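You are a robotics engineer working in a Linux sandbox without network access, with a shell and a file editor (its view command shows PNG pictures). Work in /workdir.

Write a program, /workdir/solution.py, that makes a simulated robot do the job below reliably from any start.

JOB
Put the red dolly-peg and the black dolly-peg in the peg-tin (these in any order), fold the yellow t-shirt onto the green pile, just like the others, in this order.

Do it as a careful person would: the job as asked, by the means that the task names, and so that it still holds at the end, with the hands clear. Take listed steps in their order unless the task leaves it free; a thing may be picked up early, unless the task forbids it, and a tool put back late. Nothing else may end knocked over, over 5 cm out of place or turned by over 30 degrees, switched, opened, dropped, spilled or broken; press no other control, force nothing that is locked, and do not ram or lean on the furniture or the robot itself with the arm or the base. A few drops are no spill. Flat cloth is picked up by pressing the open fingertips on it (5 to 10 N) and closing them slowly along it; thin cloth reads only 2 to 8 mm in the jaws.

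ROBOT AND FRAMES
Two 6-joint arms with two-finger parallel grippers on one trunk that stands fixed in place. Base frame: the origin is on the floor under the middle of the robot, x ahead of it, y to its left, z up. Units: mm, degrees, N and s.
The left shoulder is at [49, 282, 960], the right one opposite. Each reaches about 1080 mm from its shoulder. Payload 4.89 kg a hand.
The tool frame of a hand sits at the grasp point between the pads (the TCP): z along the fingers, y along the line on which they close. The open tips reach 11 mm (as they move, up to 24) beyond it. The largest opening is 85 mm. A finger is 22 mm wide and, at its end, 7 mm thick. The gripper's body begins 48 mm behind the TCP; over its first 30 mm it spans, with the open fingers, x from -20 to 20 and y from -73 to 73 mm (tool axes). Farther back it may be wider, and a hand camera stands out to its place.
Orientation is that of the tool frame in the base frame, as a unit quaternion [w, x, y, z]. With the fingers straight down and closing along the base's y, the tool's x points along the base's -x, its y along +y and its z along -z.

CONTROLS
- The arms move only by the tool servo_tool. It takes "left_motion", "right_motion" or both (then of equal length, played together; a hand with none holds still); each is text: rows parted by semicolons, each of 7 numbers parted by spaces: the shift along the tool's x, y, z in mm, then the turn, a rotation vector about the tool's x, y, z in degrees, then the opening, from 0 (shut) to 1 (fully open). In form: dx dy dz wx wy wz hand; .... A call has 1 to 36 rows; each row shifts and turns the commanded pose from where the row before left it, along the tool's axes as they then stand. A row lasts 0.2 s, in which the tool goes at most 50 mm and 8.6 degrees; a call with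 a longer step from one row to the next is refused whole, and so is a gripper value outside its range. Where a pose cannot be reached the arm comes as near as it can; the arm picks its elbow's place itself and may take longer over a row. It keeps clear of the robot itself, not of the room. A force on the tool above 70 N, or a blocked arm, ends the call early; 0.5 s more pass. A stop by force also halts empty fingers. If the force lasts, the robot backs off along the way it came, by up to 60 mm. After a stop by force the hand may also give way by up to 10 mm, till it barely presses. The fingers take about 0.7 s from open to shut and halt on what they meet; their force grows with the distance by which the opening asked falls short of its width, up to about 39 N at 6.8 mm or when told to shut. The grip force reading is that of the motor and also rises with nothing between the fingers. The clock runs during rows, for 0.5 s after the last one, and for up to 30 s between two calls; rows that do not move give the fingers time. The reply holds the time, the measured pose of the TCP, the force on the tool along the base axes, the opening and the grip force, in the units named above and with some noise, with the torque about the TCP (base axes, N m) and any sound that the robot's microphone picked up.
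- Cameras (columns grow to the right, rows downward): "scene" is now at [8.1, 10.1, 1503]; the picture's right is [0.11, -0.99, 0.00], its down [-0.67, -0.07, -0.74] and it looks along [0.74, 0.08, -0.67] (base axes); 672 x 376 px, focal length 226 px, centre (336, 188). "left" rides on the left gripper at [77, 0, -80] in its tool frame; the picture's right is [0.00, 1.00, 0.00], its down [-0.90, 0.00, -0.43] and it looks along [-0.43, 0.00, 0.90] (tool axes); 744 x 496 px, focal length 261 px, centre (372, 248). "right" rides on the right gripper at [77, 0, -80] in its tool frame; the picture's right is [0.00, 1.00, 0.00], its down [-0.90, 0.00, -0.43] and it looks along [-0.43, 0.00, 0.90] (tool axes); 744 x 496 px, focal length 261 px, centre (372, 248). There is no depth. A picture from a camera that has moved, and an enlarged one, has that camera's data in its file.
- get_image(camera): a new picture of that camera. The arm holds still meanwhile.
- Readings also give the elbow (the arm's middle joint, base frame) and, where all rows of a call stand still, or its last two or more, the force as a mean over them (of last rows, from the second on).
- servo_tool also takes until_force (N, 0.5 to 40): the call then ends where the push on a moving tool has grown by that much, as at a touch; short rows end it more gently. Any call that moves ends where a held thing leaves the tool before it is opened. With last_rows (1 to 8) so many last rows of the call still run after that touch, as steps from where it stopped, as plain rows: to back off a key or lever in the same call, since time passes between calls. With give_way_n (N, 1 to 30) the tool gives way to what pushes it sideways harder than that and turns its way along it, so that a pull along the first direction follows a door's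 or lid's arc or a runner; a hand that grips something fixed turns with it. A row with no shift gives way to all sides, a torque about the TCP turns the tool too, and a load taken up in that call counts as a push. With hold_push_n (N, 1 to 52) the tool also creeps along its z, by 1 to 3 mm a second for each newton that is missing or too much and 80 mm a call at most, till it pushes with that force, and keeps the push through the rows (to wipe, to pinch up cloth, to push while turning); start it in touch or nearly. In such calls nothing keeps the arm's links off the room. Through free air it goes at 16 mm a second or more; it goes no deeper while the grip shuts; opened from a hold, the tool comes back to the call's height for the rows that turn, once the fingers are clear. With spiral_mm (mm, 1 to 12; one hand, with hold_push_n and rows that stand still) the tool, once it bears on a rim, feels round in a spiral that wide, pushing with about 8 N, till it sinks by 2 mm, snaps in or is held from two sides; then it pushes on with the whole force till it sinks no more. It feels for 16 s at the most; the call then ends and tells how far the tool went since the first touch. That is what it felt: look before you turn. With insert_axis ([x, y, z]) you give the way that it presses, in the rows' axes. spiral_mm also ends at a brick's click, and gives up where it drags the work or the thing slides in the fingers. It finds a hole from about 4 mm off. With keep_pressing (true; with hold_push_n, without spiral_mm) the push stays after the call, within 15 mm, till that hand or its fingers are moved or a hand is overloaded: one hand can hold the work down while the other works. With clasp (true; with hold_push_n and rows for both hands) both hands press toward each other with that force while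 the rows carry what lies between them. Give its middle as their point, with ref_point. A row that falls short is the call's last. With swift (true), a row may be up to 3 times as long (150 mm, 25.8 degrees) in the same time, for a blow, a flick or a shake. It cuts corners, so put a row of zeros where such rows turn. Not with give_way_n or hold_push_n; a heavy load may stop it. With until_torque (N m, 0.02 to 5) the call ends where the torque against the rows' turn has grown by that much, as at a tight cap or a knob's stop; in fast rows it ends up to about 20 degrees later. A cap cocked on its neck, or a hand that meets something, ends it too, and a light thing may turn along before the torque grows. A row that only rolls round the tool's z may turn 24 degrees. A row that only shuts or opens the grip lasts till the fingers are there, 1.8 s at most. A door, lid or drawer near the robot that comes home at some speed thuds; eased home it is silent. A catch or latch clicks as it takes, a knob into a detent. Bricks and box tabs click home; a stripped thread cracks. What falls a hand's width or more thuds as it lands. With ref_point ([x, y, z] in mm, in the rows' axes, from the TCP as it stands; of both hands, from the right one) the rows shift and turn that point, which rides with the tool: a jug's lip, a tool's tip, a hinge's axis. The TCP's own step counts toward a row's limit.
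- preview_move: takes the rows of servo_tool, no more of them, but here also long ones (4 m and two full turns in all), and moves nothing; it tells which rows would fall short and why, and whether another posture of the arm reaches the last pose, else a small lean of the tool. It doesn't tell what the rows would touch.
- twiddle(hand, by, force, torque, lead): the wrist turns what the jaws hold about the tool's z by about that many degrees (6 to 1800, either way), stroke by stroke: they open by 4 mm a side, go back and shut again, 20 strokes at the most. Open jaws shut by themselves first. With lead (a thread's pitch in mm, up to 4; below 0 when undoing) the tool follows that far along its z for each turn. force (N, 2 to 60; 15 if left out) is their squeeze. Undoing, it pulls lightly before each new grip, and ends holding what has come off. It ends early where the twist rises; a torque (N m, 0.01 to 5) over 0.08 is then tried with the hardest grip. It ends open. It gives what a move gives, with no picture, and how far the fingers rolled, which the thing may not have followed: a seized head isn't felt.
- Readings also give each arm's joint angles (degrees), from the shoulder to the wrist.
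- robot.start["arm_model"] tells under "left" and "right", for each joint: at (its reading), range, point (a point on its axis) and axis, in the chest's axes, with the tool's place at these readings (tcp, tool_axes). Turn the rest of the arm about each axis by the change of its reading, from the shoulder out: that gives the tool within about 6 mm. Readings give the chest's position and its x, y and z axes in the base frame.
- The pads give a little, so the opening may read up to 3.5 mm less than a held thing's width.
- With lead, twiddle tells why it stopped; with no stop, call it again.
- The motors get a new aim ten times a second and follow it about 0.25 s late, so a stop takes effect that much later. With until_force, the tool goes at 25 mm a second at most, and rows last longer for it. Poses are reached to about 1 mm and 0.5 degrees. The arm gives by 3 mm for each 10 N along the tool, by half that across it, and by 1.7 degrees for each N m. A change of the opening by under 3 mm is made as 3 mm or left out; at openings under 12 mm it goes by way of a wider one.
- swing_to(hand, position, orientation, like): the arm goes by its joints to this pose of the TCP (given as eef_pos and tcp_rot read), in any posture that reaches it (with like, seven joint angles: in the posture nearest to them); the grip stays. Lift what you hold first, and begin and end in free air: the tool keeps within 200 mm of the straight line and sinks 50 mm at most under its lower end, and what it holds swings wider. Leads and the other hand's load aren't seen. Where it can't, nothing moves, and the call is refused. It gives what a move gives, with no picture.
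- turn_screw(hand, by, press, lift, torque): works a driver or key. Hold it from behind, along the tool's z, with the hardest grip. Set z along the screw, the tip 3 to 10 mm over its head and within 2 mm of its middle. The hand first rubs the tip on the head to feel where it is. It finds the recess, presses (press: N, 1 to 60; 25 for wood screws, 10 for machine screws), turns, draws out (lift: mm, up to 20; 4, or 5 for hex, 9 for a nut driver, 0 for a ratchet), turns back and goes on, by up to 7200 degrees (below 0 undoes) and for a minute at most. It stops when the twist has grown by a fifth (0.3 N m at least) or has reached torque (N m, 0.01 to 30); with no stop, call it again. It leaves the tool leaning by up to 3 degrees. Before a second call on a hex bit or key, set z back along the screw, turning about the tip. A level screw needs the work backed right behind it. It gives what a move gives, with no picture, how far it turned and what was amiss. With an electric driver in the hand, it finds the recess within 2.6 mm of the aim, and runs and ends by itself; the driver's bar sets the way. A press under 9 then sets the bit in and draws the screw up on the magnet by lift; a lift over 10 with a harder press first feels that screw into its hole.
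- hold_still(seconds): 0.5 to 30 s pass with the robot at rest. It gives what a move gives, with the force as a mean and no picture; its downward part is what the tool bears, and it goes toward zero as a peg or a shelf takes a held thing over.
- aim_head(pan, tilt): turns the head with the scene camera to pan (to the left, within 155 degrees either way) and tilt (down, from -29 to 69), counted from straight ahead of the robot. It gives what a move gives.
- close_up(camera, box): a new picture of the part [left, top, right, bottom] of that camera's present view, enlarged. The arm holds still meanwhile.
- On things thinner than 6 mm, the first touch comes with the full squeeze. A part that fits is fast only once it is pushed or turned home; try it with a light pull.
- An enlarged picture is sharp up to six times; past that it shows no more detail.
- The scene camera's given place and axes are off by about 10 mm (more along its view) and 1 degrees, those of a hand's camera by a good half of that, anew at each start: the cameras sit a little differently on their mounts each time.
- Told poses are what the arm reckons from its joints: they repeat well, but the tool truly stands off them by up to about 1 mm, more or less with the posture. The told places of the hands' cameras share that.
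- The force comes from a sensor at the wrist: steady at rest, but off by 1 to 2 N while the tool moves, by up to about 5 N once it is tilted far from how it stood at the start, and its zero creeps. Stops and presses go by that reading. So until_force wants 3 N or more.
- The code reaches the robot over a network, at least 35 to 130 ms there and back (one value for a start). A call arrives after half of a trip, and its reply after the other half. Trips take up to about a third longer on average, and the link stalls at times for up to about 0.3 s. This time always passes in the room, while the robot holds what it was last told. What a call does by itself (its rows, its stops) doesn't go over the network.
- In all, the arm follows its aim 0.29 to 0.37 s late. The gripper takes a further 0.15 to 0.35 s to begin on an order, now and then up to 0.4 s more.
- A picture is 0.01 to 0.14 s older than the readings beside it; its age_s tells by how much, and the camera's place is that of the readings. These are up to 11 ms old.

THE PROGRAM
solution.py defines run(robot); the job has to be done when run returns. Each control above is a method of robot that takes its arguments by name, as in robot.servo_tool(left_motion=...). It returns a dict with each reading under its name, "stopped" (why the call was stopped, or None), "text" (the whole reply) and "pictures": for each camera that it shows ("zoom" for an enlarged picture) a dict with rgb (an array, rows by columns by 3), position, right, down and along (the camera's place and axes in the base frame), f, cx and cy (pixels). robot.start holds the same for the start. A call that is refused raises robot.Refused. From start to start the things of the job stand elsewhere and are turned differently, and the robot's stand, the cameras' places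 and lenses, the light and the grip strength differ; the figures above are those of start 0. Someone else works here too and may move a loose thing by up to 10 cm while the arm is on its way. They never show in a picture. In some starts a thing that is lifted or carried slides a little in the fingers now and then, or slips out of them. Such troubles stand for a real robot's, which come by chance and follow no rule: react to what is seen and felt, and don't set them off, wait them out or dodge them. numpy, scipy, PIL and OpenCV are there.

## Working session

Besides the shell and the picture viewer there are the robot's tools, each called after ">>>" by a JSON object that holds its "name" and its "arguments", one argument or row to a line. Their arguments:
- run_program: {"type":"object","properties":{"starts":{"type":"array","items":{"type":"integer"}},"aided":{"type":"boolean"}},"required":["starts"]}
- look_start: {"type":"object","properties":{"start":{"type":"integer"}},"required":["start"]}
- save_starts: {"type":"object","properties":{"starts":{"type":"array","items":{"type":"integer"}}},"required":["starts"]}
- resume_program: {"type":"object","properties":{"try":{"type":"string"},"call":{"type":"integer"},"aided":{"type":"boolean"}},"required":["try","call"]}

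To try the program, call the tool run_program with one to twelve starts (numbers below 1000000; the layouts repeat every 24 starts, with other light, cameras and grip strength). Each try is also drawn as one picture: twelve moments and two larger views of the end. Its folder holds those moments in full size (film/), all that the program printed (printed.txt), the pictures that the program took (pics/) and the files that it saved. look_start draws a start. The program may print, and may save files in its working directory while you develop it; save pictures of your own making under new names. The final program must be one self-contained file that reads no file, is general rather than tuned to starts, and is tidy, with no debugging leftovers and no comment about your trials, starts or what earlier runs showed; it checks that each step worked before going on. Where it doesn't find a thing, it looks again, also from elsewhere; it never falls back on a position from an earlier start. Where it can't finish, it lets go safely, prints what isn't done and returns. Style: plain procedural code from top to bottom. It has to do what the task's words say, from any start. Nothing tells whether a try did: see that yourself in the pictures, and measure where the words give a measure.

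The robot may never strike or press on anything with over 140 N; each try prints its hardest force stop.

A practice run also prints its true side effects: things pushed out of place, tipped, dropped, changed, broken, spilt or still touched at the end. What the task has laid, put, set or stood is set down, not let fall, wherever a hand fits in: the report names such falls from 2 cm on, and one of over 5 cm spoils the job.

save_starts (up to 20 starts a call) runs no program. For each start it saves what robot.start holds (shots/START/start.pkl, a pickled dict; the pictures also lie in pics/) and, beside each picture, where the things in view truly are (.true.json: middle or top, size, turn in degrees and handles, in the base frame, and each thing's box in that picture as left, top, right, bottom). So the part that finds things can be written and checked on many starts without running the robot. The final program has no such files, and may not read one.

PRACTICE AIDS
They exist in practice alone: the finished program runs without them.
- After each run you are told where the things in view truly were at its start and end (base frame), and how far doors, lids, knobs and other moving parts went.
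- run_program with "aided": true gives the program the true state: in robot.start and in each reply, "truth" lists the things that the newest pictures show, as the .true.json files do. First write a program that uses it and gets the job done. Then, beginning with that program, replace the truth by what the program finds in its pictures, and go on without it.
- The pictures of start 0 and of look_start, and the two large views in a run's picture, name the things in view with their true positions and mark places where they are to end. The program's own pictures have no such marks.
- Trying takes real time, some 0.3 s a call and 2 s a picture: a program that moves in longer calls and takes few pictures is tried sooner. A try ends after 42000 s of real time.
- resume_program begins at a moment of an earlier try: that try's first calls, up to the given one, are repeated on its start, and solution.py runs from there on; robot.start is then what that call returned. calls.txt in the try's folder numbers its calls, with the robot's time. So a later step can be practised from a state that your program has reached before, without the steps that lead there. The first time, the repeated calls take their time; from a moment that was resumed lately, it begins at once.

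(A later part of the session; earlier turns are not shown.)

View /workdir/v/a.png

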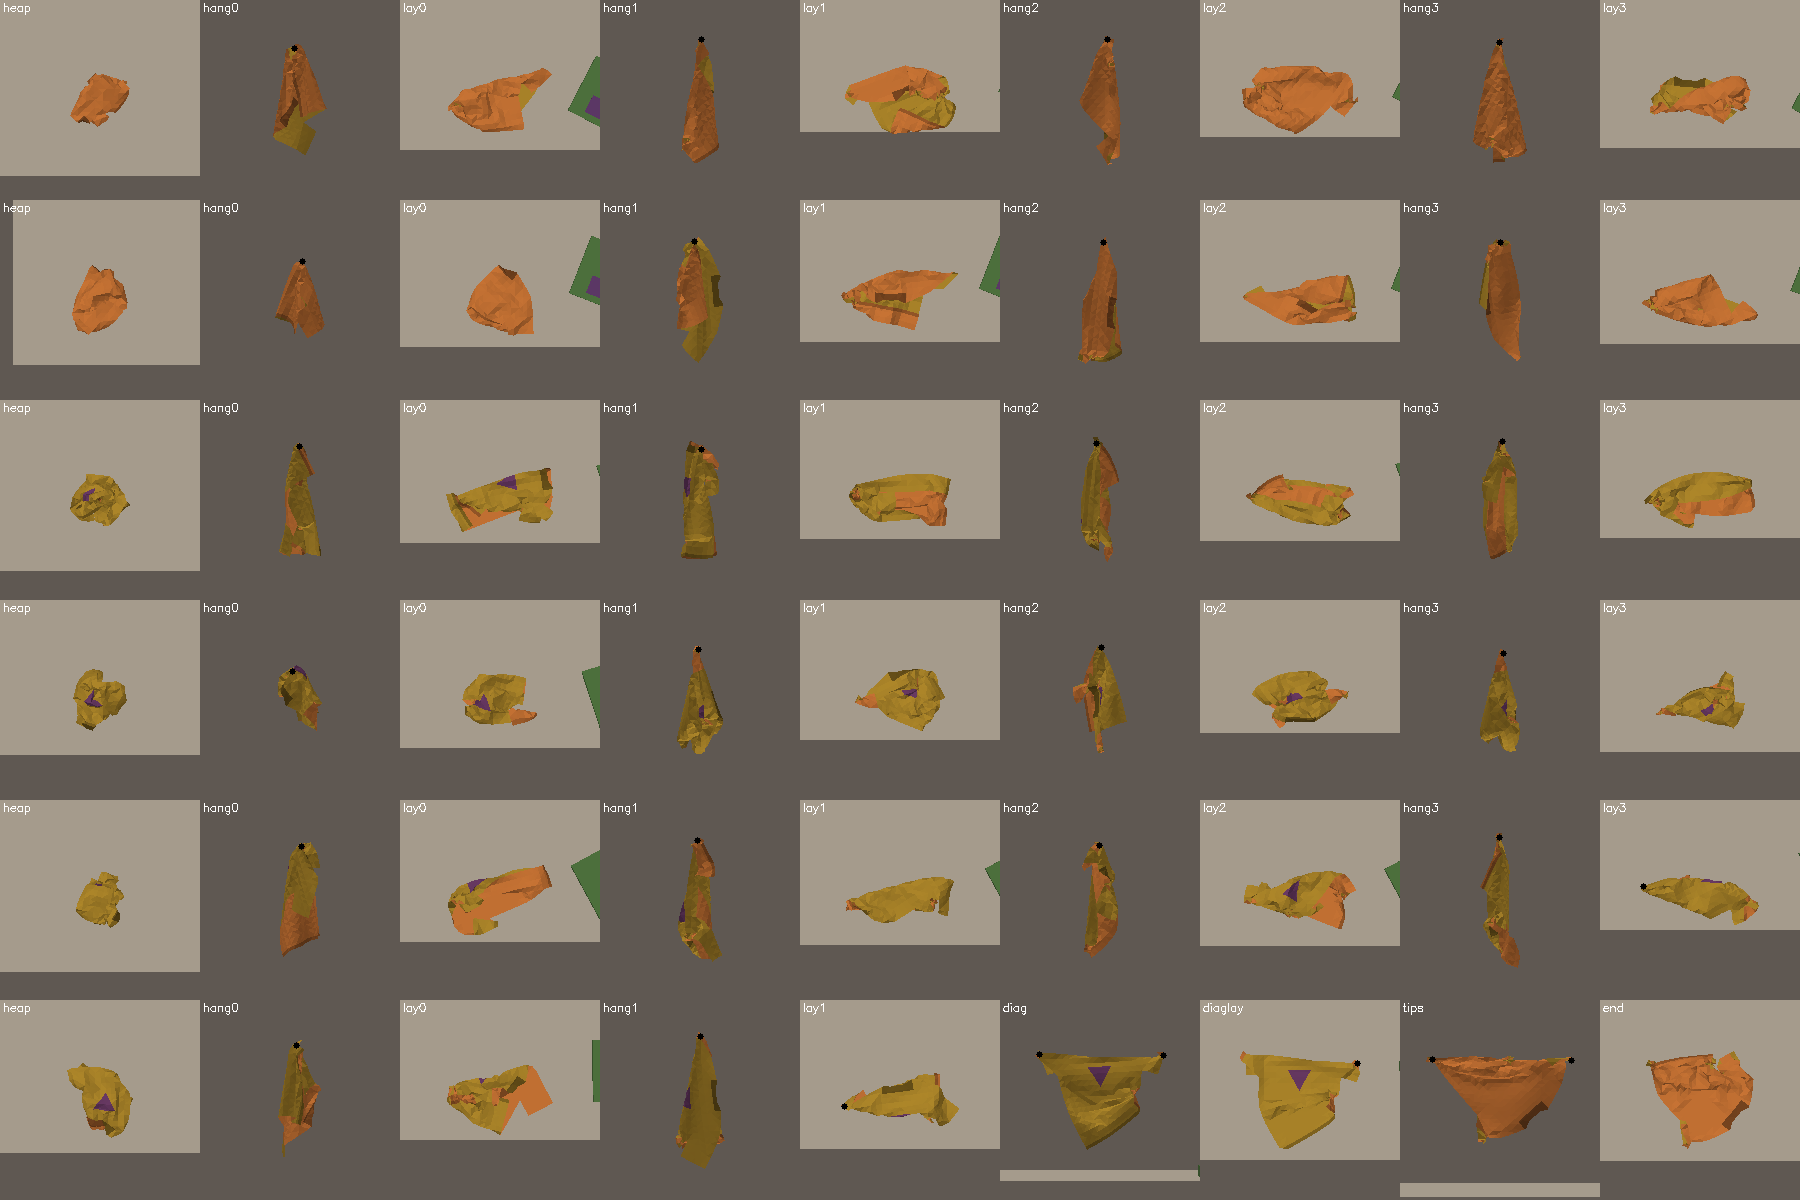

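```bash
cd /workdir && ls -la . src dev && cat build.sh && cat src/a_base.py
```

```text
.:
total 96
drwxr-xr-x  9 agent agent  4096 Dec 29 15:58 .
drwxr-xr-x 22 root  root   4096 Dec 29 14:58 ..
-rwxr-xr-x  1 agent agent   198 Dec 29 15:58 build.sh
drwxr-xr-x  2 agent agent  4096 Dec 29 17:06 dev
-rw-r--r--  1 agent agent   740 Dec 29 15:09 mont.py
drwxr-xr-x  2 agent agent  4096 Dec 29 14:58 pics
drwxr-xr-x 41 agent agent  4096 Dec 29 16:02 runs
drwxr-xr-x 26 agent agent  4096 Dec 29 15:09 shots
-rw-r--r--  1 agent agent 49185 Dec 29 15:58 solution.py
drwxr-xr-x  2 agent agent  4096 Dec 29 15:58 src
drwxr-xr-x  3 agent agent  4096 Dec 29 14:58 start0
drwxr-xr-x  2 agent agent  4096 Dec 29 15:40 v

dev:
total 148
drwxr-xr-x 2 agent agent  4096 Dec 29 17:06 .
drwxr-xr-x 9 agent agent  4096 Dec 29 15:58 ..
-rw-r--r-- 1 agent agent 11192 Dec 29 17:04 cloth.py
-rw-r--r-- 1 agent agent   982 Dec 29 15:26 col.py
-rw-r--r-- 1 agent agent  1702 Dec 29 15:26 col2.py
-rw-r--r-- 1 agent agent  3693 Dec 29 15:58 dbg.py
-rw-r--r-- 1 agent agent   960 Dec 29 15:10 e1.py
-rw-r--r-- 1 agent agent   779 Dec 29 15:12 e2.py
-rw-r--r-- 1 agent agent  1492 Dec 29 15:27 e3.py
-rw-r--r-- 1 agent agent   154 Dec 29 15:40 e4.py
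-rw-r--r-- 1 agent agent  5045 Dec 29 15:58 e5.py
-rw-r--r-- 1 agent agent  1884 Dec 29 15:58 fake.py
-rw-r--r-- 1 agent agent  7548 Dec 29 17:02 jit.py
-rw-r--r-- 1 agent agent   607 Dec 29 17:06 l1.py
-rw-r--r-- 1 agent agent  4410 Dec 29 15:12 lib0.py
-rw-r--r-- 1 agent agent   572 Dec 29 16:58 t7.py
-rw-r--r-- 1 agent agent   757 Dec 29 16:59 t7b.py
-rw-r--r-- 1 agent agent   648 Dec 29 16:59 t7c.py
-rw-r--r-- 1 agent agent   319 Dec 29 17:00 t7d.py
-rw-r--r-- 1 agent agent  1163 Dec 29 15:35 t_cal.py
-rw-r--r-- 1 agent agent  1509 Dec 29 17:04 t_cloth.py
-rw-r--r-- 1 agent agent   888 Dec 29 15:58 t_e5.py
-rw-r--r-- 1 agent agent   800 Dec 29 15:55 t_lay.py
-rw-r--r-- 1 agent agent  1824 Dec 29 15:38 t_peg.py
-rw-r--r-- 1 agent agent  1074 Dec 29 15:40 t_peg2.py
-rw-r--r-- 1 agent agent  1038 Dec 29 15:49 t_peg3.py
-rw-r--r-- 1 agent agent  1045 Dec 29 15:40 t_pile.py
-rw-r--r-- 1 agent agent   722 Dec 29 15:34 tools.py
-rw-r--r-- 1 agent agent 16295 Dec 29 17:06 world.py

src:
total 60
drwxr-xr-x 2 agent agent  4096 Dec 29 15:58 .
drwxr-xr-x 9 agent agent  4096 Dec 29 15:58 ..
-rw-r--r-- 1 agent agent  8271 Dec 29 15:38 a_base.py
-rw-r--r-- 1 agent agent  8253 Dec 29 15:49 b_see.py
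-rw-r--r-- 1 agent agent 18928 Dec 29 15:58 c_pegs.py
-rw-r--r-- 1 agent agent  4995 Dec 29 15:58 d_cloth.py
#!/bin/sh
cd /workdir; cat src/*.py dev/dbg.py dev/$1.py > solution.py; python3 -c "import ast;ast.parse(open('solution.py').read())"; python3 -m pyflakes solution.py 2>/dev/null; wc -l solution.py
import cv2
import numpy as np
from scipy import ndimage
from scipy.optimize import least_squares
from scipy.spatial.transform import Rotation

HANDS = ("left", "right")
SIDE = {"left": 1.0, "right": -1.0}
OTHER = {"left": "right", "right": "left"}
UP = np.array([0.0, 0.0, 1.0])
FULL_OPENING = 85.0

S = {}


class GiveUp(Exception):
    """A step cannot be finished."""


# ---------------------------------------------------------------- geometry

def unit(v):
    v = np.asarray(v, float)
    return v / max(np.linalg.norm(v), 1e-9)


def heading(v):
    return float(np.degrees(np.arctan2(v[1], v[0])))


def direction(degrees):
    return np.array([np.cos(np.radians(degrees)), np.sin(np.radians(degrees))])


def leftward(v):
    return np.array([-v[1], v[0]])


def wrap(degrees, period=360.0):
    return (degrees + period / 2) % period - period / 2


def spin(axis, degrees):
    return Rotation.from_rotvec(np.multiply.outer(np.radians(degrees), unit(axis))).as_matrix()


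def above(xy, height):
    """The point at that height over the table."""
    return np.array([xy[0], xy[1], S["table"] + height])


# ---------------------------------------------------------------- arms

def arm_base(hand):
    return np.array([60.0, 420.0 * SIDE[hand], 960.0])


def outward(hand, point):
    """The heading from an arm's base to a point."""
    return heading(np.asarray(point)[:2] - arm_base(hand)[:2])


def tool(yaw, pitch=0.0, lean=0.0, toward=0.0):
    """Fingers down, closing across the heading yaw, their tips pitched along it and then leant toward a heading."""
    turned = spin(UP, yaw) @ spin([0, 1, 0], -pitch) @ np.diag([-1.0, 1.0, -1.0])
    return spin([*leftward(direction(toward)), 0], -lean) @ turned


def posture(hand, position, rotation):
    """The stretch in mm that the arm has left at tool poses, the roll of its wrist and how far it is from locking."""
    along, across = rotation[..., 2], rotation[..., 0]
    wrist = position - 242.0 * along - arm_base(hand)
    flat = np.maximum(np.hypot(wrist[..., 0], wrist[..., 1]), 135.0)
    angle = np.arctan2(wrist[..., 1], wrist[..., 0]) + SIDE[hand] * np.arcsin(134.0 / flat)
    link = np.cross(along, np.stack([-np.sin(angle), np.cos(angle), 0 * angle], -1))
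    freedom = np.linalg.norm(link, axis=-1)
    link = link / np.maximum(freedom, 1e-6)[..., None]
    roll = np.degrees(np.arctan2((across * np.cross(along, link)).sum(-1), -(across * link).sum(-1)))
    end = wrist - 100.0 * link
    return 817.0 - np.hypot(end[..., 0] * np.cos(angle) + end[..., 1] * np.sin(angle), end[..., 2]), roll, freedom


def reach_left(hand, position, rotation):
    """The stretch that the arm has left at tool poses; below zero where it cannot take them."""
    stretch, roll, freedom = posture(hand, position, rotation)
    return np.where((np.abs(roll) < 165) & (freedom > 0.35), stretch, -100.0)


def leant_tool(hand, position, yaw, spare=12.0):
    """The most upright tool rotation with that yaw in which the arm reaches a point."""
    for lean in np.arange(0.0, 90.0, 2.0):
        rotation = tool(yaw, 0.0, lean, outward(hand, position))
        if reach_left(hand, position, rotation) >= spare:
            return rotation
    return tool(yaw, 0.0, 60.0, outward(hand, position))


def note(reply):
    S["reply"] = reply
    return reply


def measured(hand):
    w, x, y, z = S["reply"][hand + "_tcp_rot"]
    return np.array(S["reply"][hand + "_eef_pos"], float), Rotation.from_quat([x, y, z, w]).as_matrix()


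def grip_width(hand):
    return S["reply"][hand + "_grip_width"]


def place(hand):
    return S["aim"][hand][0].copy()


def row_text(pose, rows):
    position, rotation = pose[:2]
    lines = []
    for next_position, next_rotation, opening in rows:
        shift = rotation.T @ (next_position - position)
        turn = Rotation.from_matrix(rotation.T @ next_rotation).as_rotvec(degrees=True)
        lines.append(" ".join("%.3f" % v for v in (*shift, *turn, np.clip(opening / FULL_OPENING, 0, 1))))
        position, rotation = next_position, next_rotation
    return "; ".join(lines)


def play(rows, **options):
    """Play rows of (position, rotation, opening in mm) for one or both hands; return why it stopped, if it did."""
    count = len(next(iter(rows.values())))
    for first in range(0, count, 36):
        part = {hand: rows[hand][first:first + 36] for hand in rows}
        texts = {hand + "_motion": row_text(S["aim"][hand], part[hand]) for hand in part}
        reply = note(S["robot"].servo_tool(**texts, **options))
        for hand in part:
            position, rotation = measured(hand)
            astray = np.linalg.norm(position - part[hand][-1][0]) > 9.0
            fresh = reply["stopped"] or astray or "hold_push_n" in options
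            S["aim"][hand] = (position, rotation, part[hand][-1][2]) if fresh else part[hand][-1]
        if reply["stopped"]:
            return reply["stopped"]
    return None


def blend(hand, a, b, share):
    """A pose between two others, with the wrist rolled the way round that its joint allows."""
    position = a[0] + share * (b[0] - a[0])
    swing = Rotation.align_vectors([b[1][:, 2]], [a[1][:, 2]])[0].as_rotvec()
    twist = heading(a[1].T @ Rotation.from_rotvec(-swing).as_matrix() @ b[1][:, 0])
    rolled = posture(hand, *a[:2])[1] - posture(hand, *b[:2])[1]
    twist = rolled + wrap(twist - rolled)
    rotation = Rotation.from_rotvec(share * swing).as_matrix() @ a[1] @ spin(UP, share * twist)
    return position, rotation, a[2] + share * (b[2] - a[2])


def move(ways, speed=220.0, **options):
    """Move hands in step through waypoints (position, rotation, opening); None keeps what is there."""
    swift = speed > 240
    stations = {}
    for hand, way in ways.items():
        stations[hand] = [S["aim"][hand]]
        for point in way if isinstance(way, list) else [way]:
            last = stations[hand][-1]
            stations[hand].append(tuple(old if new is None else np.asarray(new, float) for old, new in zip(last, point)))
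    legs = max(len(way) for way in stations.values()) - 1
    lengths = np.full(legs, 0.05)
    for hand, way in stations.items():
        way += [way[-1]] * (legs + 1 - len(way))
        for k in range(legs):
            turn = 4 * Rotation.from_matrix(way[k][1].T @ blend(hand, way[k], way[k + 1], 0.25)[1]).magnitude()
            lengths[k] = max(lengths[k], np.linalg.norm(way[k + 1][0] - way[k][0]) / (0.2 * speed),
                             np.degrees(turn) / (16.0 if swift else 8.2))
    marks = np.concatenate([[0.0], np.cumsum(lengths)])
    paces = np.ones(int(np.ceil(marks[-1])) + (marks[-1] > 2))
    if len(paces) > 2:
        paces[[0, -1]] = 0.5
    rows = {hand: [] for hand in ways}
    for mark in np.cumsum(paces) / paces.sum() * marks[-1]:
        k = min(np.searchsorted(marks, mark) - 1, legs - 1)
        for hand, way in stations.items():
            rows[hand].append(blend(hand, way[k], way[k + 1], (mark - marks[k]) / lengths[k]))
    return play(rows, **options, **({"swift": True} if swift else {}))


def set_opening(openings, rows=4):
    """Open or shut fingers where the hands stand; the slight shift keeps the rows at their plain length."""
    return play({hand: [(place(hand) + UP * 0.1 * (k + 1), S["aim"][hand][1], opening) for k in range(rows)]
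                 for hand, opening in openings.items()})


def parked(hand):
    """A waypoint beside the robot, out of the scene camera's view of the table."""
    return np.array([540.0, 610.0 * SIDE[hand], 1130.0]), tool(0.0), None


def withdraw(hands, height=150.0):
    """Raise hands straight up and park them."""
    ways = {}
    for hand in hands:
        lifted = place(hand)
        lifted[2] = max(lifted[2], S["table"] + height)
        ways[hand] = [(lifted, None, None), parked(hand)]
    move(ways, speed=450.0)


def tip_reach(opening):
    """How far the fingertips stand out beyond the TCP at an opening."""
    return np.sqrt(57.0 ** 2 - (opening / 2 - 5.5) ** 2) - 32.8


def begin(robot):
    S.clear()
    S.update(robot=robot, table=740.0, white={}, whole={}, mount={camera: np.zeros(6) for camera in (*HANDS, "scene")})
    note(robot.start)
    S["aim"] = {hand: (*measured(hand), min(grip_width(hand), FULL_OPENING)) for hand in HANDS}
```

```bash
cd /workdir && cat src/b_see.py src/c_pegs.py
```

```text
# ---------------------------------------------------------------- pictures

def take(camera, around=None):
    """A picture of a camera, enlarged to hold the given points if there are any."""
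    robot = S["robot"]
    if around is None:
        picture = dict(robot.get_image(camera=camera)["pictures"][camera], camera=camera)
        S["whole"][camera] = picture
        return picture
    whole = S["whole"][camera] if camera == "scene" else take(camera)
    pixels = project(whole, around)
    size = whole["rgb"].shape[1::-1]
    low = np.clip(pixels.min(0), 0, np.subtract(size, 40))
    high = np.clip(pixels.max(0), low + 40, size)
    reply = robot.close_up(camera=camera, box=[int(v) for v in (*low, *high)])
    return dict(reply["pictures"]["zoom"], camera=camera)


def camera_pose(picture, mounts=None):
    error = (mounts or S["mount"])[picture["camera"]]
    axes = np.stack([picture["right"], picture["down"], picture["along"]], 1)
    return picture["position"] + axes @ error[:3], axes @ Rotation.from_rotvec(error[3:], degrees=True).as_matrix()


def project(picture, points):
    origin, axes = camera_pose(picture)
    local = (np.asarray(points, float) - origin) @ axes
    depth = np.maximum(local[..., 2:], 1.0)
    return picture["f"] * local[..., :2] / depth + (picture["cx"] - 0.5, picture["cy"] - 0.5)


def rays(picture, pixels, mounts=None):
    origin, axes = camera_pose(picture, mounts)
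    flat = (np.asarray(pixels, float) - (picture["cx"] - 0.5, picture["cy"] - 0.5)) / picture["f"]
    return origin, np.concatenate([flat, np.ones_like(flat[..., :1])], -1) @ axes.T


def on_level(picture, pixels, z, mounts=None):
    origin, ways = rays(picture, pixels, mounts)
    return origin[:2] + ways[..., :2] * (z - origin[2]) / ways[..., 2:]


def grid(low, high, step):
    return np.stack(np.meshgrid(np.arange(low[0], high[0], step), np.arange(low[1], high[1], step), indexing="ij"), -1)


def resample(picture, image, points):
    pixels = project(picture, points).astype(np.float32)
    return cv2.remap(image.astype(np.float32), pixels[..., 0], pixels[..., 1], cv2.INTER_LINEAR)


def from_above(picture, image, cells, z):
    return resample(picture, image, np.concatenate([cells, np.full_like(cells[..., :1], z)], -1))


def table_colour(picture):
    """The colour of the bare table in a picture, which serves as its white."""
    seen = from_above(picture, picture["rgb"], grid((620, -500), (1100, 600), 4.0), S["table"]).reshape(-1, 3)
    seen = seen[seen.min(1) > 60]
    tint = -np.diff(np.log(seen), axis=1)
    seen = seen[(np.abs(tint - (0.05, 0.09)) < 0.2).all(1)]
    return np.median(seen, 0) if len(seen) > 200 else np.array([165.0, 155.0, 140.0])


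def colours(picture):
    """Masks of the colours that the job's things have."""
    if "masks" not in picture:
        if picture["camera"] not in S["white"]:
            S["white"][picture["camera"]] = table_colour(picture)
        rgb = cv2.GaussianBlur(picture["rgb"].astype(np.float32), (0, 0), 0.9) / S["white"][picture["camera"]]
        logs = np.log(rgb + 0.025)
        rg, gb, light = logs[..., 0] - logs[..., 1], logs[..., 1] - logs[..., 2], rgb.max(2)
        neutral = np.hypot(rg, gb) < 0.16
        picture["masks"] = dict(
            yellow=(gb > 0.24) & (gb - 1.5 * rg > 0.13) & (rg > -0.02),
            green=(rg < -0.11) & (gb > 0.08),
            purple=(rg > 0.04) & (gb < -0.14) & (rg > -0.3 * gb) & (light > 0.2),
            blue=(rg + gb < -0.38) & (gb < 0.72 * rg) & (rg < -0.1),
            red=(rg > 0.33) & (gb < 0.4 * rg),
            black=np.hypot(rg, gb) < 0.25,
            soot=(np.abs(rg) < 0.16) & (gb > -0.17) & (gb < 0.12) & (rg + gb > -0.23) & (light < 0.5),
            bare=neutral & (light > 0.55),
            grey=neutral & (light > 0.38),
            light=light)
    return picture["masks"]


def blobs(mask, least=1):
    """The connected parts of a mask, the largest first."""
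    labels, count = ndimage.label(mask)
    sizes = np.bincount(labels.ravel(), minlength=count + 1)
    return [labels == k for k in np.argsort(-sizes) if k and sizes[k] >= least]


def disc(radius):
    size = 2 * int(round(radius)) + 1
    return cv2.getStructuringElement(cv2.MORPH_ELLIPSE, (size, size))


def morph(mask, operation, radius):
    return cv2.morphologyEx(mask.astype(np.uint8), operation, disc(radius)) > 0


def rectangle(points):
    """Middle, long and short size and the heading of the long side of the least rectangle round points."""
    middle, sizes, angle = cv2.minAreaRect(np.asarray(points, np.float32))
    return np.array(middle), max(sizes), min(sizes), wrap(angle + (0 if sizes[0] >= sizes[1] else 90), 180)


# ---------------------------------------------------------------- camera calibration

def texture(picture, cells, z, colour):
    """The fine pattern of a level surface seen from above, and where it is seen."""
    masks = colours(picture)
    seen = morph(from_above(picture, masks[colour], cells, z) > 0.5, cv2.MORPH_CLOSE, 2)
    seen = morph(seen, cv2.MORPH_ERODE, 5).astype(np.float32)
    shade = from_above(picture, np.log(picture["rgb"].mean(2) + 4.0), cells, z) * seen
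    fine, coarse = (cv2.GaussianBlur(shade, (0, 0), s) / (cv2.GaussianBlur(seen, (0, 0), s) + 1e-4) for s in (1.3, 5))
    return np.clip(fine - coarse, -0.06, 0.06) * seen, seen


def texture_pairs(first, second, search, half=18):
    """Cell indices at which two patterns show the same spot."""
    pairs = []
    edge = half + search
    for i in range(edge, first[0].shape[0] - edge, half):
        for j in range(edge, first[0].shape[1] - edge, half + 6):
            patch = np.s_[i - half:i + half + 1, j - half:j + half + 1]
            if min(first[1][patch].mean(), second[1][patch].mean()) < 0.8:
                continue
            score = cv2.matchTemplate(second[0][i - edge:i + edge + 1, j - edge:j + edge + 1], first[0][patch],
                                      cv2.TM_CCOEFF_NORMED)
            a, b = np.unravel_index(score.argmax(), score.shape)
            if score[a, b] < 0.5 or not (0 < a < 2 * search and 0 < b < 2 * search):
                continue
            fine = [(low - high) / (2 * (low + high - 2 * score[a, b]) - 1e-9)
                    for low, high in (score[[a - 1, a + 1], b], score[a, [b - 1, b + 1]])]
            pairs.append((i, j, i + a - search + fine[0], j + b - search + fine[1]))
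    return np.array(pairs).reshape(-1, 4)


def calibrate(pictures):
    """Find how the cameras sit on their mounts, from table and floor patterns that several pictures share."""
    cameras = list(S["mount"])
    spread = np.array([[10, 10, 15, 1, 1, 1] if camera == "scene" else [6, 6, 6, 0.6, 0.6, 0.6] for camera in cameras])
    surfaces = ((S["table"], (560, -800), (1200, 900), 2.0, "bare"), (0.0, (100, -1000), (700, 1000), 5.0, "grey"))
    for search in (16, 6):
        links = []
        for z, low, high, step, colour in surfaces:
            cells = grid(low, high, step)
            used = [p for p in pictures if z > 0 or p["camera"] != "scene"]
            patterns = [texture(picture, cells, z, colour) for picture in used]
            for a in range(len(used)):
                for b in range(a):
                    pairs = texture_pairs(patterns[a], patterns[b], search if z > 0 else search // 2 + 1)
                    if len(pairs):
                        spots = [np.c_[low + step * part, np.full(len(part), z)] for part in (pairs[:, :2], pairs[:, 2:])]
                        links.append((used[a], project(used[a], spots[0]), used[b], project(used[b], spots[1]), z, step))

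        def misfit(errors):
            mounts = dict(zip(cameras, errors.reshape(-1, 6) * spread))
            gaps = [(on_level(a, in_a, z, mounts) - on_level(b, in_b, z, mounts)).ravel() / step
                    for a, in_a, b, in_b, z, step in links]
            return np.concatenate(gaps + [0.5 * errors])

        errors = (np.array([S["mount"][camera] for camera in cameras]) / spread).ravel()
        for scale in (3.0, 0.7):
            errors = least_squares(misfit, errors, loss="cauchy", f_scale=scale, max_nfev=15).x
        S["mount"] = dict(zip(cameras, errors.reshape(-1, 6) * spread))
    return np.mean(np.abs(misfit(errors)) < 1.0)


# ---------------------------------------------------------------- the room

PEG_LENGTH, PEG_WIDTH = 100.0, 16.0
BOX_SIZES = {"blue": (165.0, 96.0, 40.0), "green": (202.0, 170.0, 40.0)}


def table_view():
    """An enlarged scene picture of the table."""
    near, right, left = S.get("edges", (560.0, -800.0, 800.0))
    return take("scene", [above((x, y), 0.0) for x in (near - 20, 1250.0) for y in (right + 100, left)])


def table_ends(picture):
    """The table's right and left ends."""
    cells = grid((640, -1300), (1150, 1300), 5.0)
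    top = np.any([colours(picture)[colour] for colour in ("bare", "green", "yellow")], 0)
    ys = cells[0, :, 1][blobs(from_above(picture, top, cells, S["table"]).mean(0) > 0.3)[0]]
    return ys[0], ys[-1]


def table_front(pictures, middle):
    """The table's near edge, where pictures from above turn from floor to table."""
    cells = grid((450, middle - 300), (720, middle + 300), 2.0)
    light = np.median(np.hstack([from_above(p, colours(p)["light"], cells, S["table"]) for p in pictures]), axis=1)
    return cells[np.argmax(light[4:] - light[:-4]) + 2, 0, 0]


def on_table(picture):
    """The pixels that show the table or what stands on it."""
    near, right, left = S["edges"]
    pixels = np.stack(np.meshgrid(*map(np.arange, picture["rgb"].shape[1::-1])), -1)
    spots = on_level(picture, pixels, S["table"])
    return ((spots > (near - 5, right)) & (spots < (1350.0, left))).all(-1) & (rays(picture, pixels)[1][..., 2] < -0.2)


def box_outline(box, level):
    """Points round a box (x, y, heading, length, width, height) with rounded corners, at a height over the table."""
    ahead = direction(box[2])
    arc = np.stack([direction(a) for a in np.arange(7.5, 360, 15)])
    local = np.sign(arc) * (np.array(box[3:5]) / 2 - 12.0) + 12.0 * arc
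    return np.c_[box[:2] + local @ np.stack([ahead, leftward(ahead)]), np.full(len(arc), S["table"] + level)]


def find_box(picture, colour):
    """The tin (blue) or the pile (green) as (x, y, heading, length, width, height), or None."""
    masks = colours(picture)
    parts = blobs(morph(masks[colour] & on_table(picture), cv2.MORPH_CLOSE, 2), 60)
    if not parts:
        return None
    pixels = np.argwhere(parts[0])[:, ::-1]
    sizes = np.array(BOX_SIZES[colour])
    middle, _, _, angle = rectangle(on_level(picture, pixels, S["table"] + sizes[2] / 2))
    probes = np.stack([direction(a) for a in np.arange(0, 360, 7.5)], 1)
    extent = (pixels @ probes).max(0) + 0.5
    pixel_size = np.linalg.norm(above(middle, 0.0) - picture["position"]) / picture["f"]

    def misfit(box):
        outline = project(picture, np.concatenate([box_outline(box, 0.0), box_outline(box, box[5])]))
        return np.concatenate([((outline @ probes).max(0) - extent) * pixel_size, (box[3:] - sizes) * (3, 3, 5)])

    fits = [least_squares(misfit, [*middle, angle + turn, *sizes], loss="soft_l1", f_scale=2.0) for turn in (0, 45, 90)]
    best = min(fits, key=lambda fit: fit.cost)
    return best.x if np.abs(best.fun).mean() < 4.0 else None


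def find_pile(picture):
    """The pile as a box whose heading points to the collars."""
    box = find_box(picture, "green")
    if box is None:
        return None
    cells = grid(box[:2] - 110, box[:2] + 110, 2.0)
    printed = from_above(picture, colours(picture)["purple"], cells, S["table"] + box[5]) > 0.5
    to_collar = box[:2] - cells[printed].mean(0) if printed.sum() > 30 else np.array([1.0, 0.0])
    box[2] = wrap(box[2] + (0 if direction(box[2]) @ to_collar > 0 else 180))
    return box


def in_box(box, points, margin=0.0):
    ahead = direction(box[2])
    local = (np.asarray(points)[..., :2] - box[:2]) @ np.stack([ahead, leftward(ahead)], 1)
    return (np.abs(local) < box[3:5] / 2 + margin).all(-1)


def bar_scores(image, step, angle):
    """How much more of an image's value lies on a peg-sized bar than round it, for every place of the bar."""
    offsets = grid((-66, -66), (66 + step, 66 + step), step)
    along, across = np.abs(offsets @ direction(angle)), np.abs(offsets @ leftward(direction(angle)))
    bar = np.clip(PEG_LENGTH / 2 + 1 - along, 0, 2) * np.clip(PEG_WIDTH / 2 + 1 - across, 0, 2)
    border = ((along < 45) & (across > 13) & (across < 20)) | ((along > 55) & (along < 63) & (across < 8))
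    return cv2.filter2D(image, -1, (bar / bar.sum() - border / border.sum()).astype(np.float32))


def best_bar(picture, image, low, high, z, allowed):
    """The score, the middle and the heading of the likeliest peg at a level, among the allowed places."""
    angles = np.arange(0.0, 180.0, 7.5)
    for step in (2.0, 1.0):
        cells = grid(low, high, step)
        seen = from_above(picture, image, cells, z)
        scores = np.stack([bar_scores(seen, step, angle) for angle in angles]) * allowed(cells)
        k, i, j = np.unravel_index(scores.argmax(), scores.shape)
        low, high, angle = cells[i, j] - 75, cells[i, j] + 75, angles[k]
        angles = angle + np.arange(-6.0, 6.1, 1.5)
    return scores[k, i, j], np.array([*cells[i, j], z]), angle


def peg_likeness(picture, colour):
    masks = colours(picture)
    if colour == "red":
        return masks["red"].astype(np.float32)
    return np.clip((0.55 - masks["light"]) / 0.25, 0, 1) * masks["black"]


def find_peg(picture, colour, near=None):
    """A peg on the table or on the pile as (middle, heading), or None."""
    front, right, left = S["edges"]
    pile, z = S["pile"], S["table"] + PEG_WIDTH / 2
    low, high = np.array([front - 60, right]), np.array([1300.0, left])
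    if near is not None:
        low, high = np.maximum(low, near[:2] - 190), np.minimum(high, near[:2] + 190)
    likeness = peg_likeness(picture, colour)

    def free(cells):
        return ((cells[..., 0] > front + 8) & (cells[..., 1] > right + 20) & (cells[..., 1] < left - 20)
                & ~in_box(S["tin"], cells, 15.0) & ~in_box(pile, cells, 8.0))

    score, middle, angle = max(
        best_bar(picture, likeness, low, high, z, free),
        best_bar(picture, likeness, pile[:2] - 190, pile[:2] + 190, z + pile[5], lambda cells: in_box(pile, cells, -5.0)),
        key=lambda bar: bar[0])
    return (middle, angle) if score > 0.38 else None


def survey():
    """Calibrate the cameras, and find the table, the pile and the tin."""
    robot = S["robot"]
    note(robot.aim_head(pan=4.0, tilt=37.0))
    move({hand: parked(hand) for hand in HANDS}, speed=450.0)
    whole = take("scene")
    pictures = [table_view()]
    S["white"]["scene"] = table_colour(pictures[0])
    middle = 0.5 * np.mean(table_ends(whole))
    for x, apart, height, yaw, pitch in ((680, 220, 340, 0, -8), (660, 200, 260, 45, 0), (720, 200, 260, -45, -5),
                                         (660, 170, 170, 0, 10)):
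        move({hand: (above((x, middle + apart * SIDE[hand]), height), tool(-SIDE[hand] * yaw, pitch), FULL_OPENING)
              for hand in HANDS}, speed=400.0)
        note(robot.hold_still(seconds=0.5))
        pictures += [take(hand) for hand in HANDS]
    if calibrate(pictures) < 0.5:
        print("The cameras' calibration is poor.")
    S["edges"] = (table_front(pictures[1:3], middle), *table_ends(whole))
    withdraw(HANDS)
    for attempt in range(3):
        picture = table_view() if attempt == 0 else hand_view("right", (700.0 + 120 * attempt, S["edges"][1] + 330), 380.0)
        for name, box in (("pile", find_pile(picture)), ("tin", find_box(picture, "blue"))):
            if box is not None and name not in S:
                S[name] = box
        if "pile" in S and "tin" in S:
            return
    raise GiveUp("the pile or the tin was not found")


def hand_view(hand, spot, height, yaw=0.0):
    """A hand camera's picture of a spot on the table, from about that height."""
    position = above(spot, height)
    for _ in range(40):
        rotation = leant_tool(hand, position, yaw)
        if np.degrees(np.arccos(-rotation[2, 2])) < 16 and reach_left(hand, position, rotation) > 0:
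            break
        position[:2] -= 15.0 * direction(outward(hand, position))
    move({hand: (position, rotation, FULL_OPENING)}, speed=400.0)
    return take(hand)


# ---------------------------------------------------------------- pegs

def hand_shape(opening):
    """Points on the outside of a gripper, in its tool frame."""
    half = opening / 2
    sections = np.array([(tip_reach(opening), 11, half + 7), (-12, 11, half + 14), (-27, 14, half + 32), (-48, 20, 58),
                         (-66, 20, 69), (-90, 38, 69)])
    levels = np.arange(sections[0, 0], -91, -9.0)
    thick, wide = (np.interp(-levels, -sections[:, 0], sections[:, k]) for k in (1, 2))
    points = [(a * min(t, 20 if abs(b) == 1 else 40), b * w, z) for z, t, w in zip(levels, thick, wide)
              for a in (-1, 1) for b in (-1, -0.5, 0.5, 1)]
    points += [(x, y, z) for x in (62, 95) for y in (-16, 16) for z in (-68, -110)]
    points += [(-68, y, z) for y in (-22, 22) for z in (-92, -135)]
    return np.array(points, float)


def box_distance(box, points):
    """How far points lie outside a box's outline; below zero inside it."""
    ahead = direction(box[2])
    local = np.abs((points[..., :2] - box[:2]) @ np.stack([ahead, leftward(ahead)], 1)) - (box[3:5] / 2 - 12.0)
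    return np.linalg.norm(np.maximum(local, 0), axis=-1) + np.minimum(local.max(-1), 0) - 12.0


def tin_clearance(points):
    """The least gap that each set of points keeps to the tin's floor and wall and to the pile."""
    tin, pile = S["tin"], S["pile"]
    height = points[..., 2] - S["table"]
    wall = np.hypot(np.maximum(np.abs(box_distance(tin, points) + 1.5) - 1.5, 0), np.maximum(height - tin[5], 0))
    inside = box_distance(tin, points) < 0
    shirts = np.hypot(np.maximum(box_distance(pile, points), 0), np.maximum(height - pile[5], 0))
    return np.minimum(np.minimum(wall, shirts), np.where(inside, 3 * (height - 4.0), height)).min(-1)


def peg_grip(middle, yaw, pitch, offset):
    """The tool pose that holds a lying peg at an offset along it, with the tips just clear of what it lies on."""
    rotation = spin(UP, yaw) @ spin([0, 1, 0], -pitch) @ tool(0.0)
    angle = np.radians(np.abs(pitch))
    depth = tip_reach(PEG_WIDTH) - (6.5 - 11.0 * np.sin(angle)) / np.cos(angle)
    along = spin(UP, yaw)[..., 0] * np.asarray(offset)[..., None]
    return middle + along - rotation[..., 2] * np.asarray(depth)[..., None], rotation


def plan_placing(lying, peg=None, grip=None):
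    """The grip (pitch, offset) and the tool pose that lay a peg low and clear in the tin, beside one lying there."""
    tin = S["tin"]
    random = np.random.default_rng(0)
    across = leftward(direction(tin[2]))
    across *= np.sign(across @ direction(outward("right", tin)))
    low = np.array([-25.0, -25.0, -35.0, -50.0, 1.0, -25.0, -22.0])
    high = np.array([25.0, 25.0, 35.0, 50.0, 18.0, 25.0, 22.0])
    if grip is not None:
        low[5:] = high[5:] = grip
    shape = hand_shape(PEG_WIDTH + 12)
    best = None
    for flip in (0.0, 180.0):
        samples = random.uniform(low, high, (2500, 7))
        for spread in (0.12, 0.05, 0.0):
            lengthwise, sideways, turn, roll, gap, pitch, offset = samples.T
            yaw = tin[2] + flip + turn
            axis = spin(UP, yaw)[..., 0]
            middle = np.c_[tin[:2] + np.outer(lengthwise, direction(tin[2])) + np.outer(sideways, across),
                           S["table"] + 4.0 + PEG_WIDTH / 2 + gap]
            position, rotation = peg_grip(middle, yaw, pitch, offset)
            rolled = Rotation.from_rotvec(axis * roll[:, None], degrees=True).as_matrix()
            position, rotation = middle + (rolled @ (position - middle)[..., None])[..., 0], rolled @ rotation
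            stretch = np.minimum(reach_left("right", position, rotation), reach_left("right", position + 45 * UP, rotation))
            if peg is not None:
                picks = [reach_left("right", *peg_grip(peg[0], peg[1] + turned + 0 * yaw, pitch, offset)) for turned in (0, 180)]
                stretch = np.minimum(stretch, np.maximum(*picks) - 12.0)
            ends = middle[:, None] + axis[:, None] * np.array([-1.0, 1.0])[:, None] * (PEG_LENGTH / 2 - 4)
            room = np.minimum(-box_distance(tin, ends).max(-1) - 13.0,
                              tin_clearance(position[:, None] + shape @ rotation.transpose(0, 2, 1)))
            if lying is None:
                crowding = 0.1 * np.abs(sideways - 20.0)
            else:
                off_line = (ends[..., :2] - lying[0][:2]) @ leftward(direction(lying[1]))
                crowding = 0.2 * np.clip(22.0 - (off_line * np.sign(off_line.sum(-1))[:, None]).min(-1), 0, 25)
            merit = (np.minimum(room, 9.0) - 0.25 * gap - crowding - 0.05 * np.abs(pitch)
                     - 0.05 * np.abs(offset) - 0.03 * np.abs(roll) + 2.0 * np.minimum(stretch - 5.0, 0))
            order = np.argsort(-merit)[:25]
            k = order[0]
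            if stretch[k] > 2 and room[k] > 2 and (best is None or merit[k] > best[0]):
                best = merit[k], (pitch[k], offset[k]), position[k], rotation[k]
            samples = np.clip(np.repeat(samples[order], 40, 0) + random.normal(size=(1000, 7)) * spread * (high - low), low, high)
    return best and best[1:]


def look_for_peg(colour):
    """Find a peg with the scene camera, else with the hands' cameras."""
    peg = find_peg(table_view(), colour)
    for hand in HANDS:
        if peg is None:
            peg = find_peg(hand_view(hand, (760.0, np.mean(S["edges"][1:]) + 220 * SIDE[hand]), 330.0), colour)
            withdraw([hand])
    return peg


def pick_peg(hand, colour, peg, grip):
    """Take a peg up from where a close look shows it; tell whether it is held."""
    for looks in range(4):
        poses = [peg_grip(peg[0], peg[1] + turned, *grip) for turned in (0.0, 180.0)]
        position, rotation = max(poses, key=lambda pose: min(reach_left(hand, *pose), 15) - 0.01 * abs(posture(hand, *pose)[1])
                                 - 5 * looks * np.abs(pose[1] - S["aim"][hand][1]).sum())
        if reach_left(hand, position, rotation) < 3:
            return False
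        hover = position + 75.0 * UP
        if looks and np.linalg.norm(hover - place(hand)) < 14.0:
            break
        move({hand: [(hover + 50 * UP * (place(hand)[2] > hover[2] + 60), rotation, 60.0), (hover, None, None)]}, speed=350.0)
        peg = find_peg(take(hand), colour, peg[0])
        if peg is None:
            return False
    else:
        return False
    move({hand: [(position + 45 * UP, rotation, 31.0), (position + 14 * UP, None, None)]}, speed=100.0)
    move({hand: (position, None, None)}, speed=25.0, until_force=6.0)
    set_opening({hand: 0.0}, rows=6)
    move({hand: (above(position, 95.0 + position[2] - S["table"] - 26), None, None)}, speed=120.0)
    return holds_peg(hand)


def holds_peg(hand):
    return 8.0 < grip_width(hand) < 22.0


def relay_peg(hand, colour, peg):
    """Bring a peg to where the right hand can take it in any grip."""
    other = find_peg(table_view(), "black" if colour == "red" else "red")
    spots = [np.array([x, S["pile"][1] + y]) for y in (270.0, 340.0) for x in (720.0, 790.0, 670.0)]
    spots = [spot for spot in spots if other is None or np.linalg.norm(spot - other[0][:2]) > 110] or spots
    spot = min(spots, key=lambda spot: abs(spot[1]))
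    spot = above((spot[0], max(spot[1], -120.0) if hand == "left" else spot[1]), PEG_WIDTH / 2)
    for pitch in (0.0, 15.0, 30.0):
        if max(reach_left(hand, *peg_grip(peg[0], peg[1] + turned, pitch, 0.0)) for turned in (0, 180)) > 15:
            break
    if pick_peg(hand, colour, peg, (pitch, 0.0)):
        position, rotation = peg_grip(spot, outward(hand, spot) / 2, pitch, 0.0)
        move({hand: [(position + 85 * UP, rotation, None), (position + 12 * UP, None, None)]}, speed=160.0)
        move({hand: (position, None, None)}, speed=25.0, until_force=4.0)
    set_opening({hand: 34.0})
    withdraw([hand])


def lay_peg_in_tin(lying, grip):
    """Carry the held peg to the tin, as it now stands, and let go of it on the tin's floor; tell whether that was done."""
    for attempt in range(3):
        plan = plan_placing(lying, grip=grip)
        if plan is None:
            raise GiveUp("the tin is out of reach")
        position, rotation = plan[1:]
        back = np.array([*direction(outward("right", position)), 0.0])
        if attempt == 0:
            move({"right": (np.array([*(position - 230 * back)[:2], S["table"] + 130]), rotation, None)}, speed=200.0)
        if not holds_peg("right"):
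            return False
        seen = find_box(take("right"), "blue")
        if seen is None or np.linalg.norm(seen[:2] - S["tin"][:2]) < 12:
            break
        S["tin"] = seen
    move({"right": [(position + 80 * UP - 25 * back, rotation, None), (position + 45 * UP, None, None)]}, speed=160.0)
    if not holds_peg("right"):
        return False
    move({"right": (position, None, None)}, speed=25.0, until_force=4.0)
    set_opening({"right": PEG_WIDTH + 12}, rows=5)
    move({"right": [(place("right") + 45 * UP, None, None), (position + 110 * UP - 60 * back, None, None)]}, speed=100.0)
    return True


def peg_in_tin(colour):
    """Look into the tin from close by; return the peg as (middle, heading) if it lies there."""
    tin = S["tin"]
    spot = above(tin[:2] - 150 * direction(outward("right", tin)), 230.0)
    move({"right": (spot, leant_tool("right", spot, outward("right", spot)), FULL_OPENING)}, speed=350.0)
    picture = take("right", np.concatenate([box_outline(tin, -20.0), box_outline(tin, 70.0)]))
    likeness = colours(picture)["red" if colour == "red" else "soot"]
    score, middle, angle = best_bar(picture, likeness, tin[:2] - 150, tin[:2] + 150, S["table"] + 14.0,
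                                    lambda cells: in_box(tin, cells))
    return (middle, angle) if score > 0.5 else None


def put_pegs_in_tin():
    """Put both pegs in the tin; return the colours of those that are not there."""
    waiting, lying = ["red", "black"], None
    for _ in range(10):
        if not waiting:
            break
        colour = waiting[0]
        seen = find_box(table_view(), "blue")
        S["tin"] = S["tin"] if seen is None else seen
        peg = look_for_peg(colour)
        released = False
        if peg is not None:
            plan = plan_placing(lying, peg=peg)
            if plan is None:
                relay_peg("left" if peg[0][1] > 0 else "right", colour, peg)
                continue
            released = pick_peg("right", colour, peg, plan[0]) and lay_peg_in_tin(lying, plan[0])
        seen = peg_in_tin(colour) if released or peg is None else None
        withdraw(["right"])
        if seen is not None or (released and find_peg(table_view(), colour) is None):
            waiting.remove(colour)
            lying = seen
        else:
            waiting.reverse()
    return waiting
```

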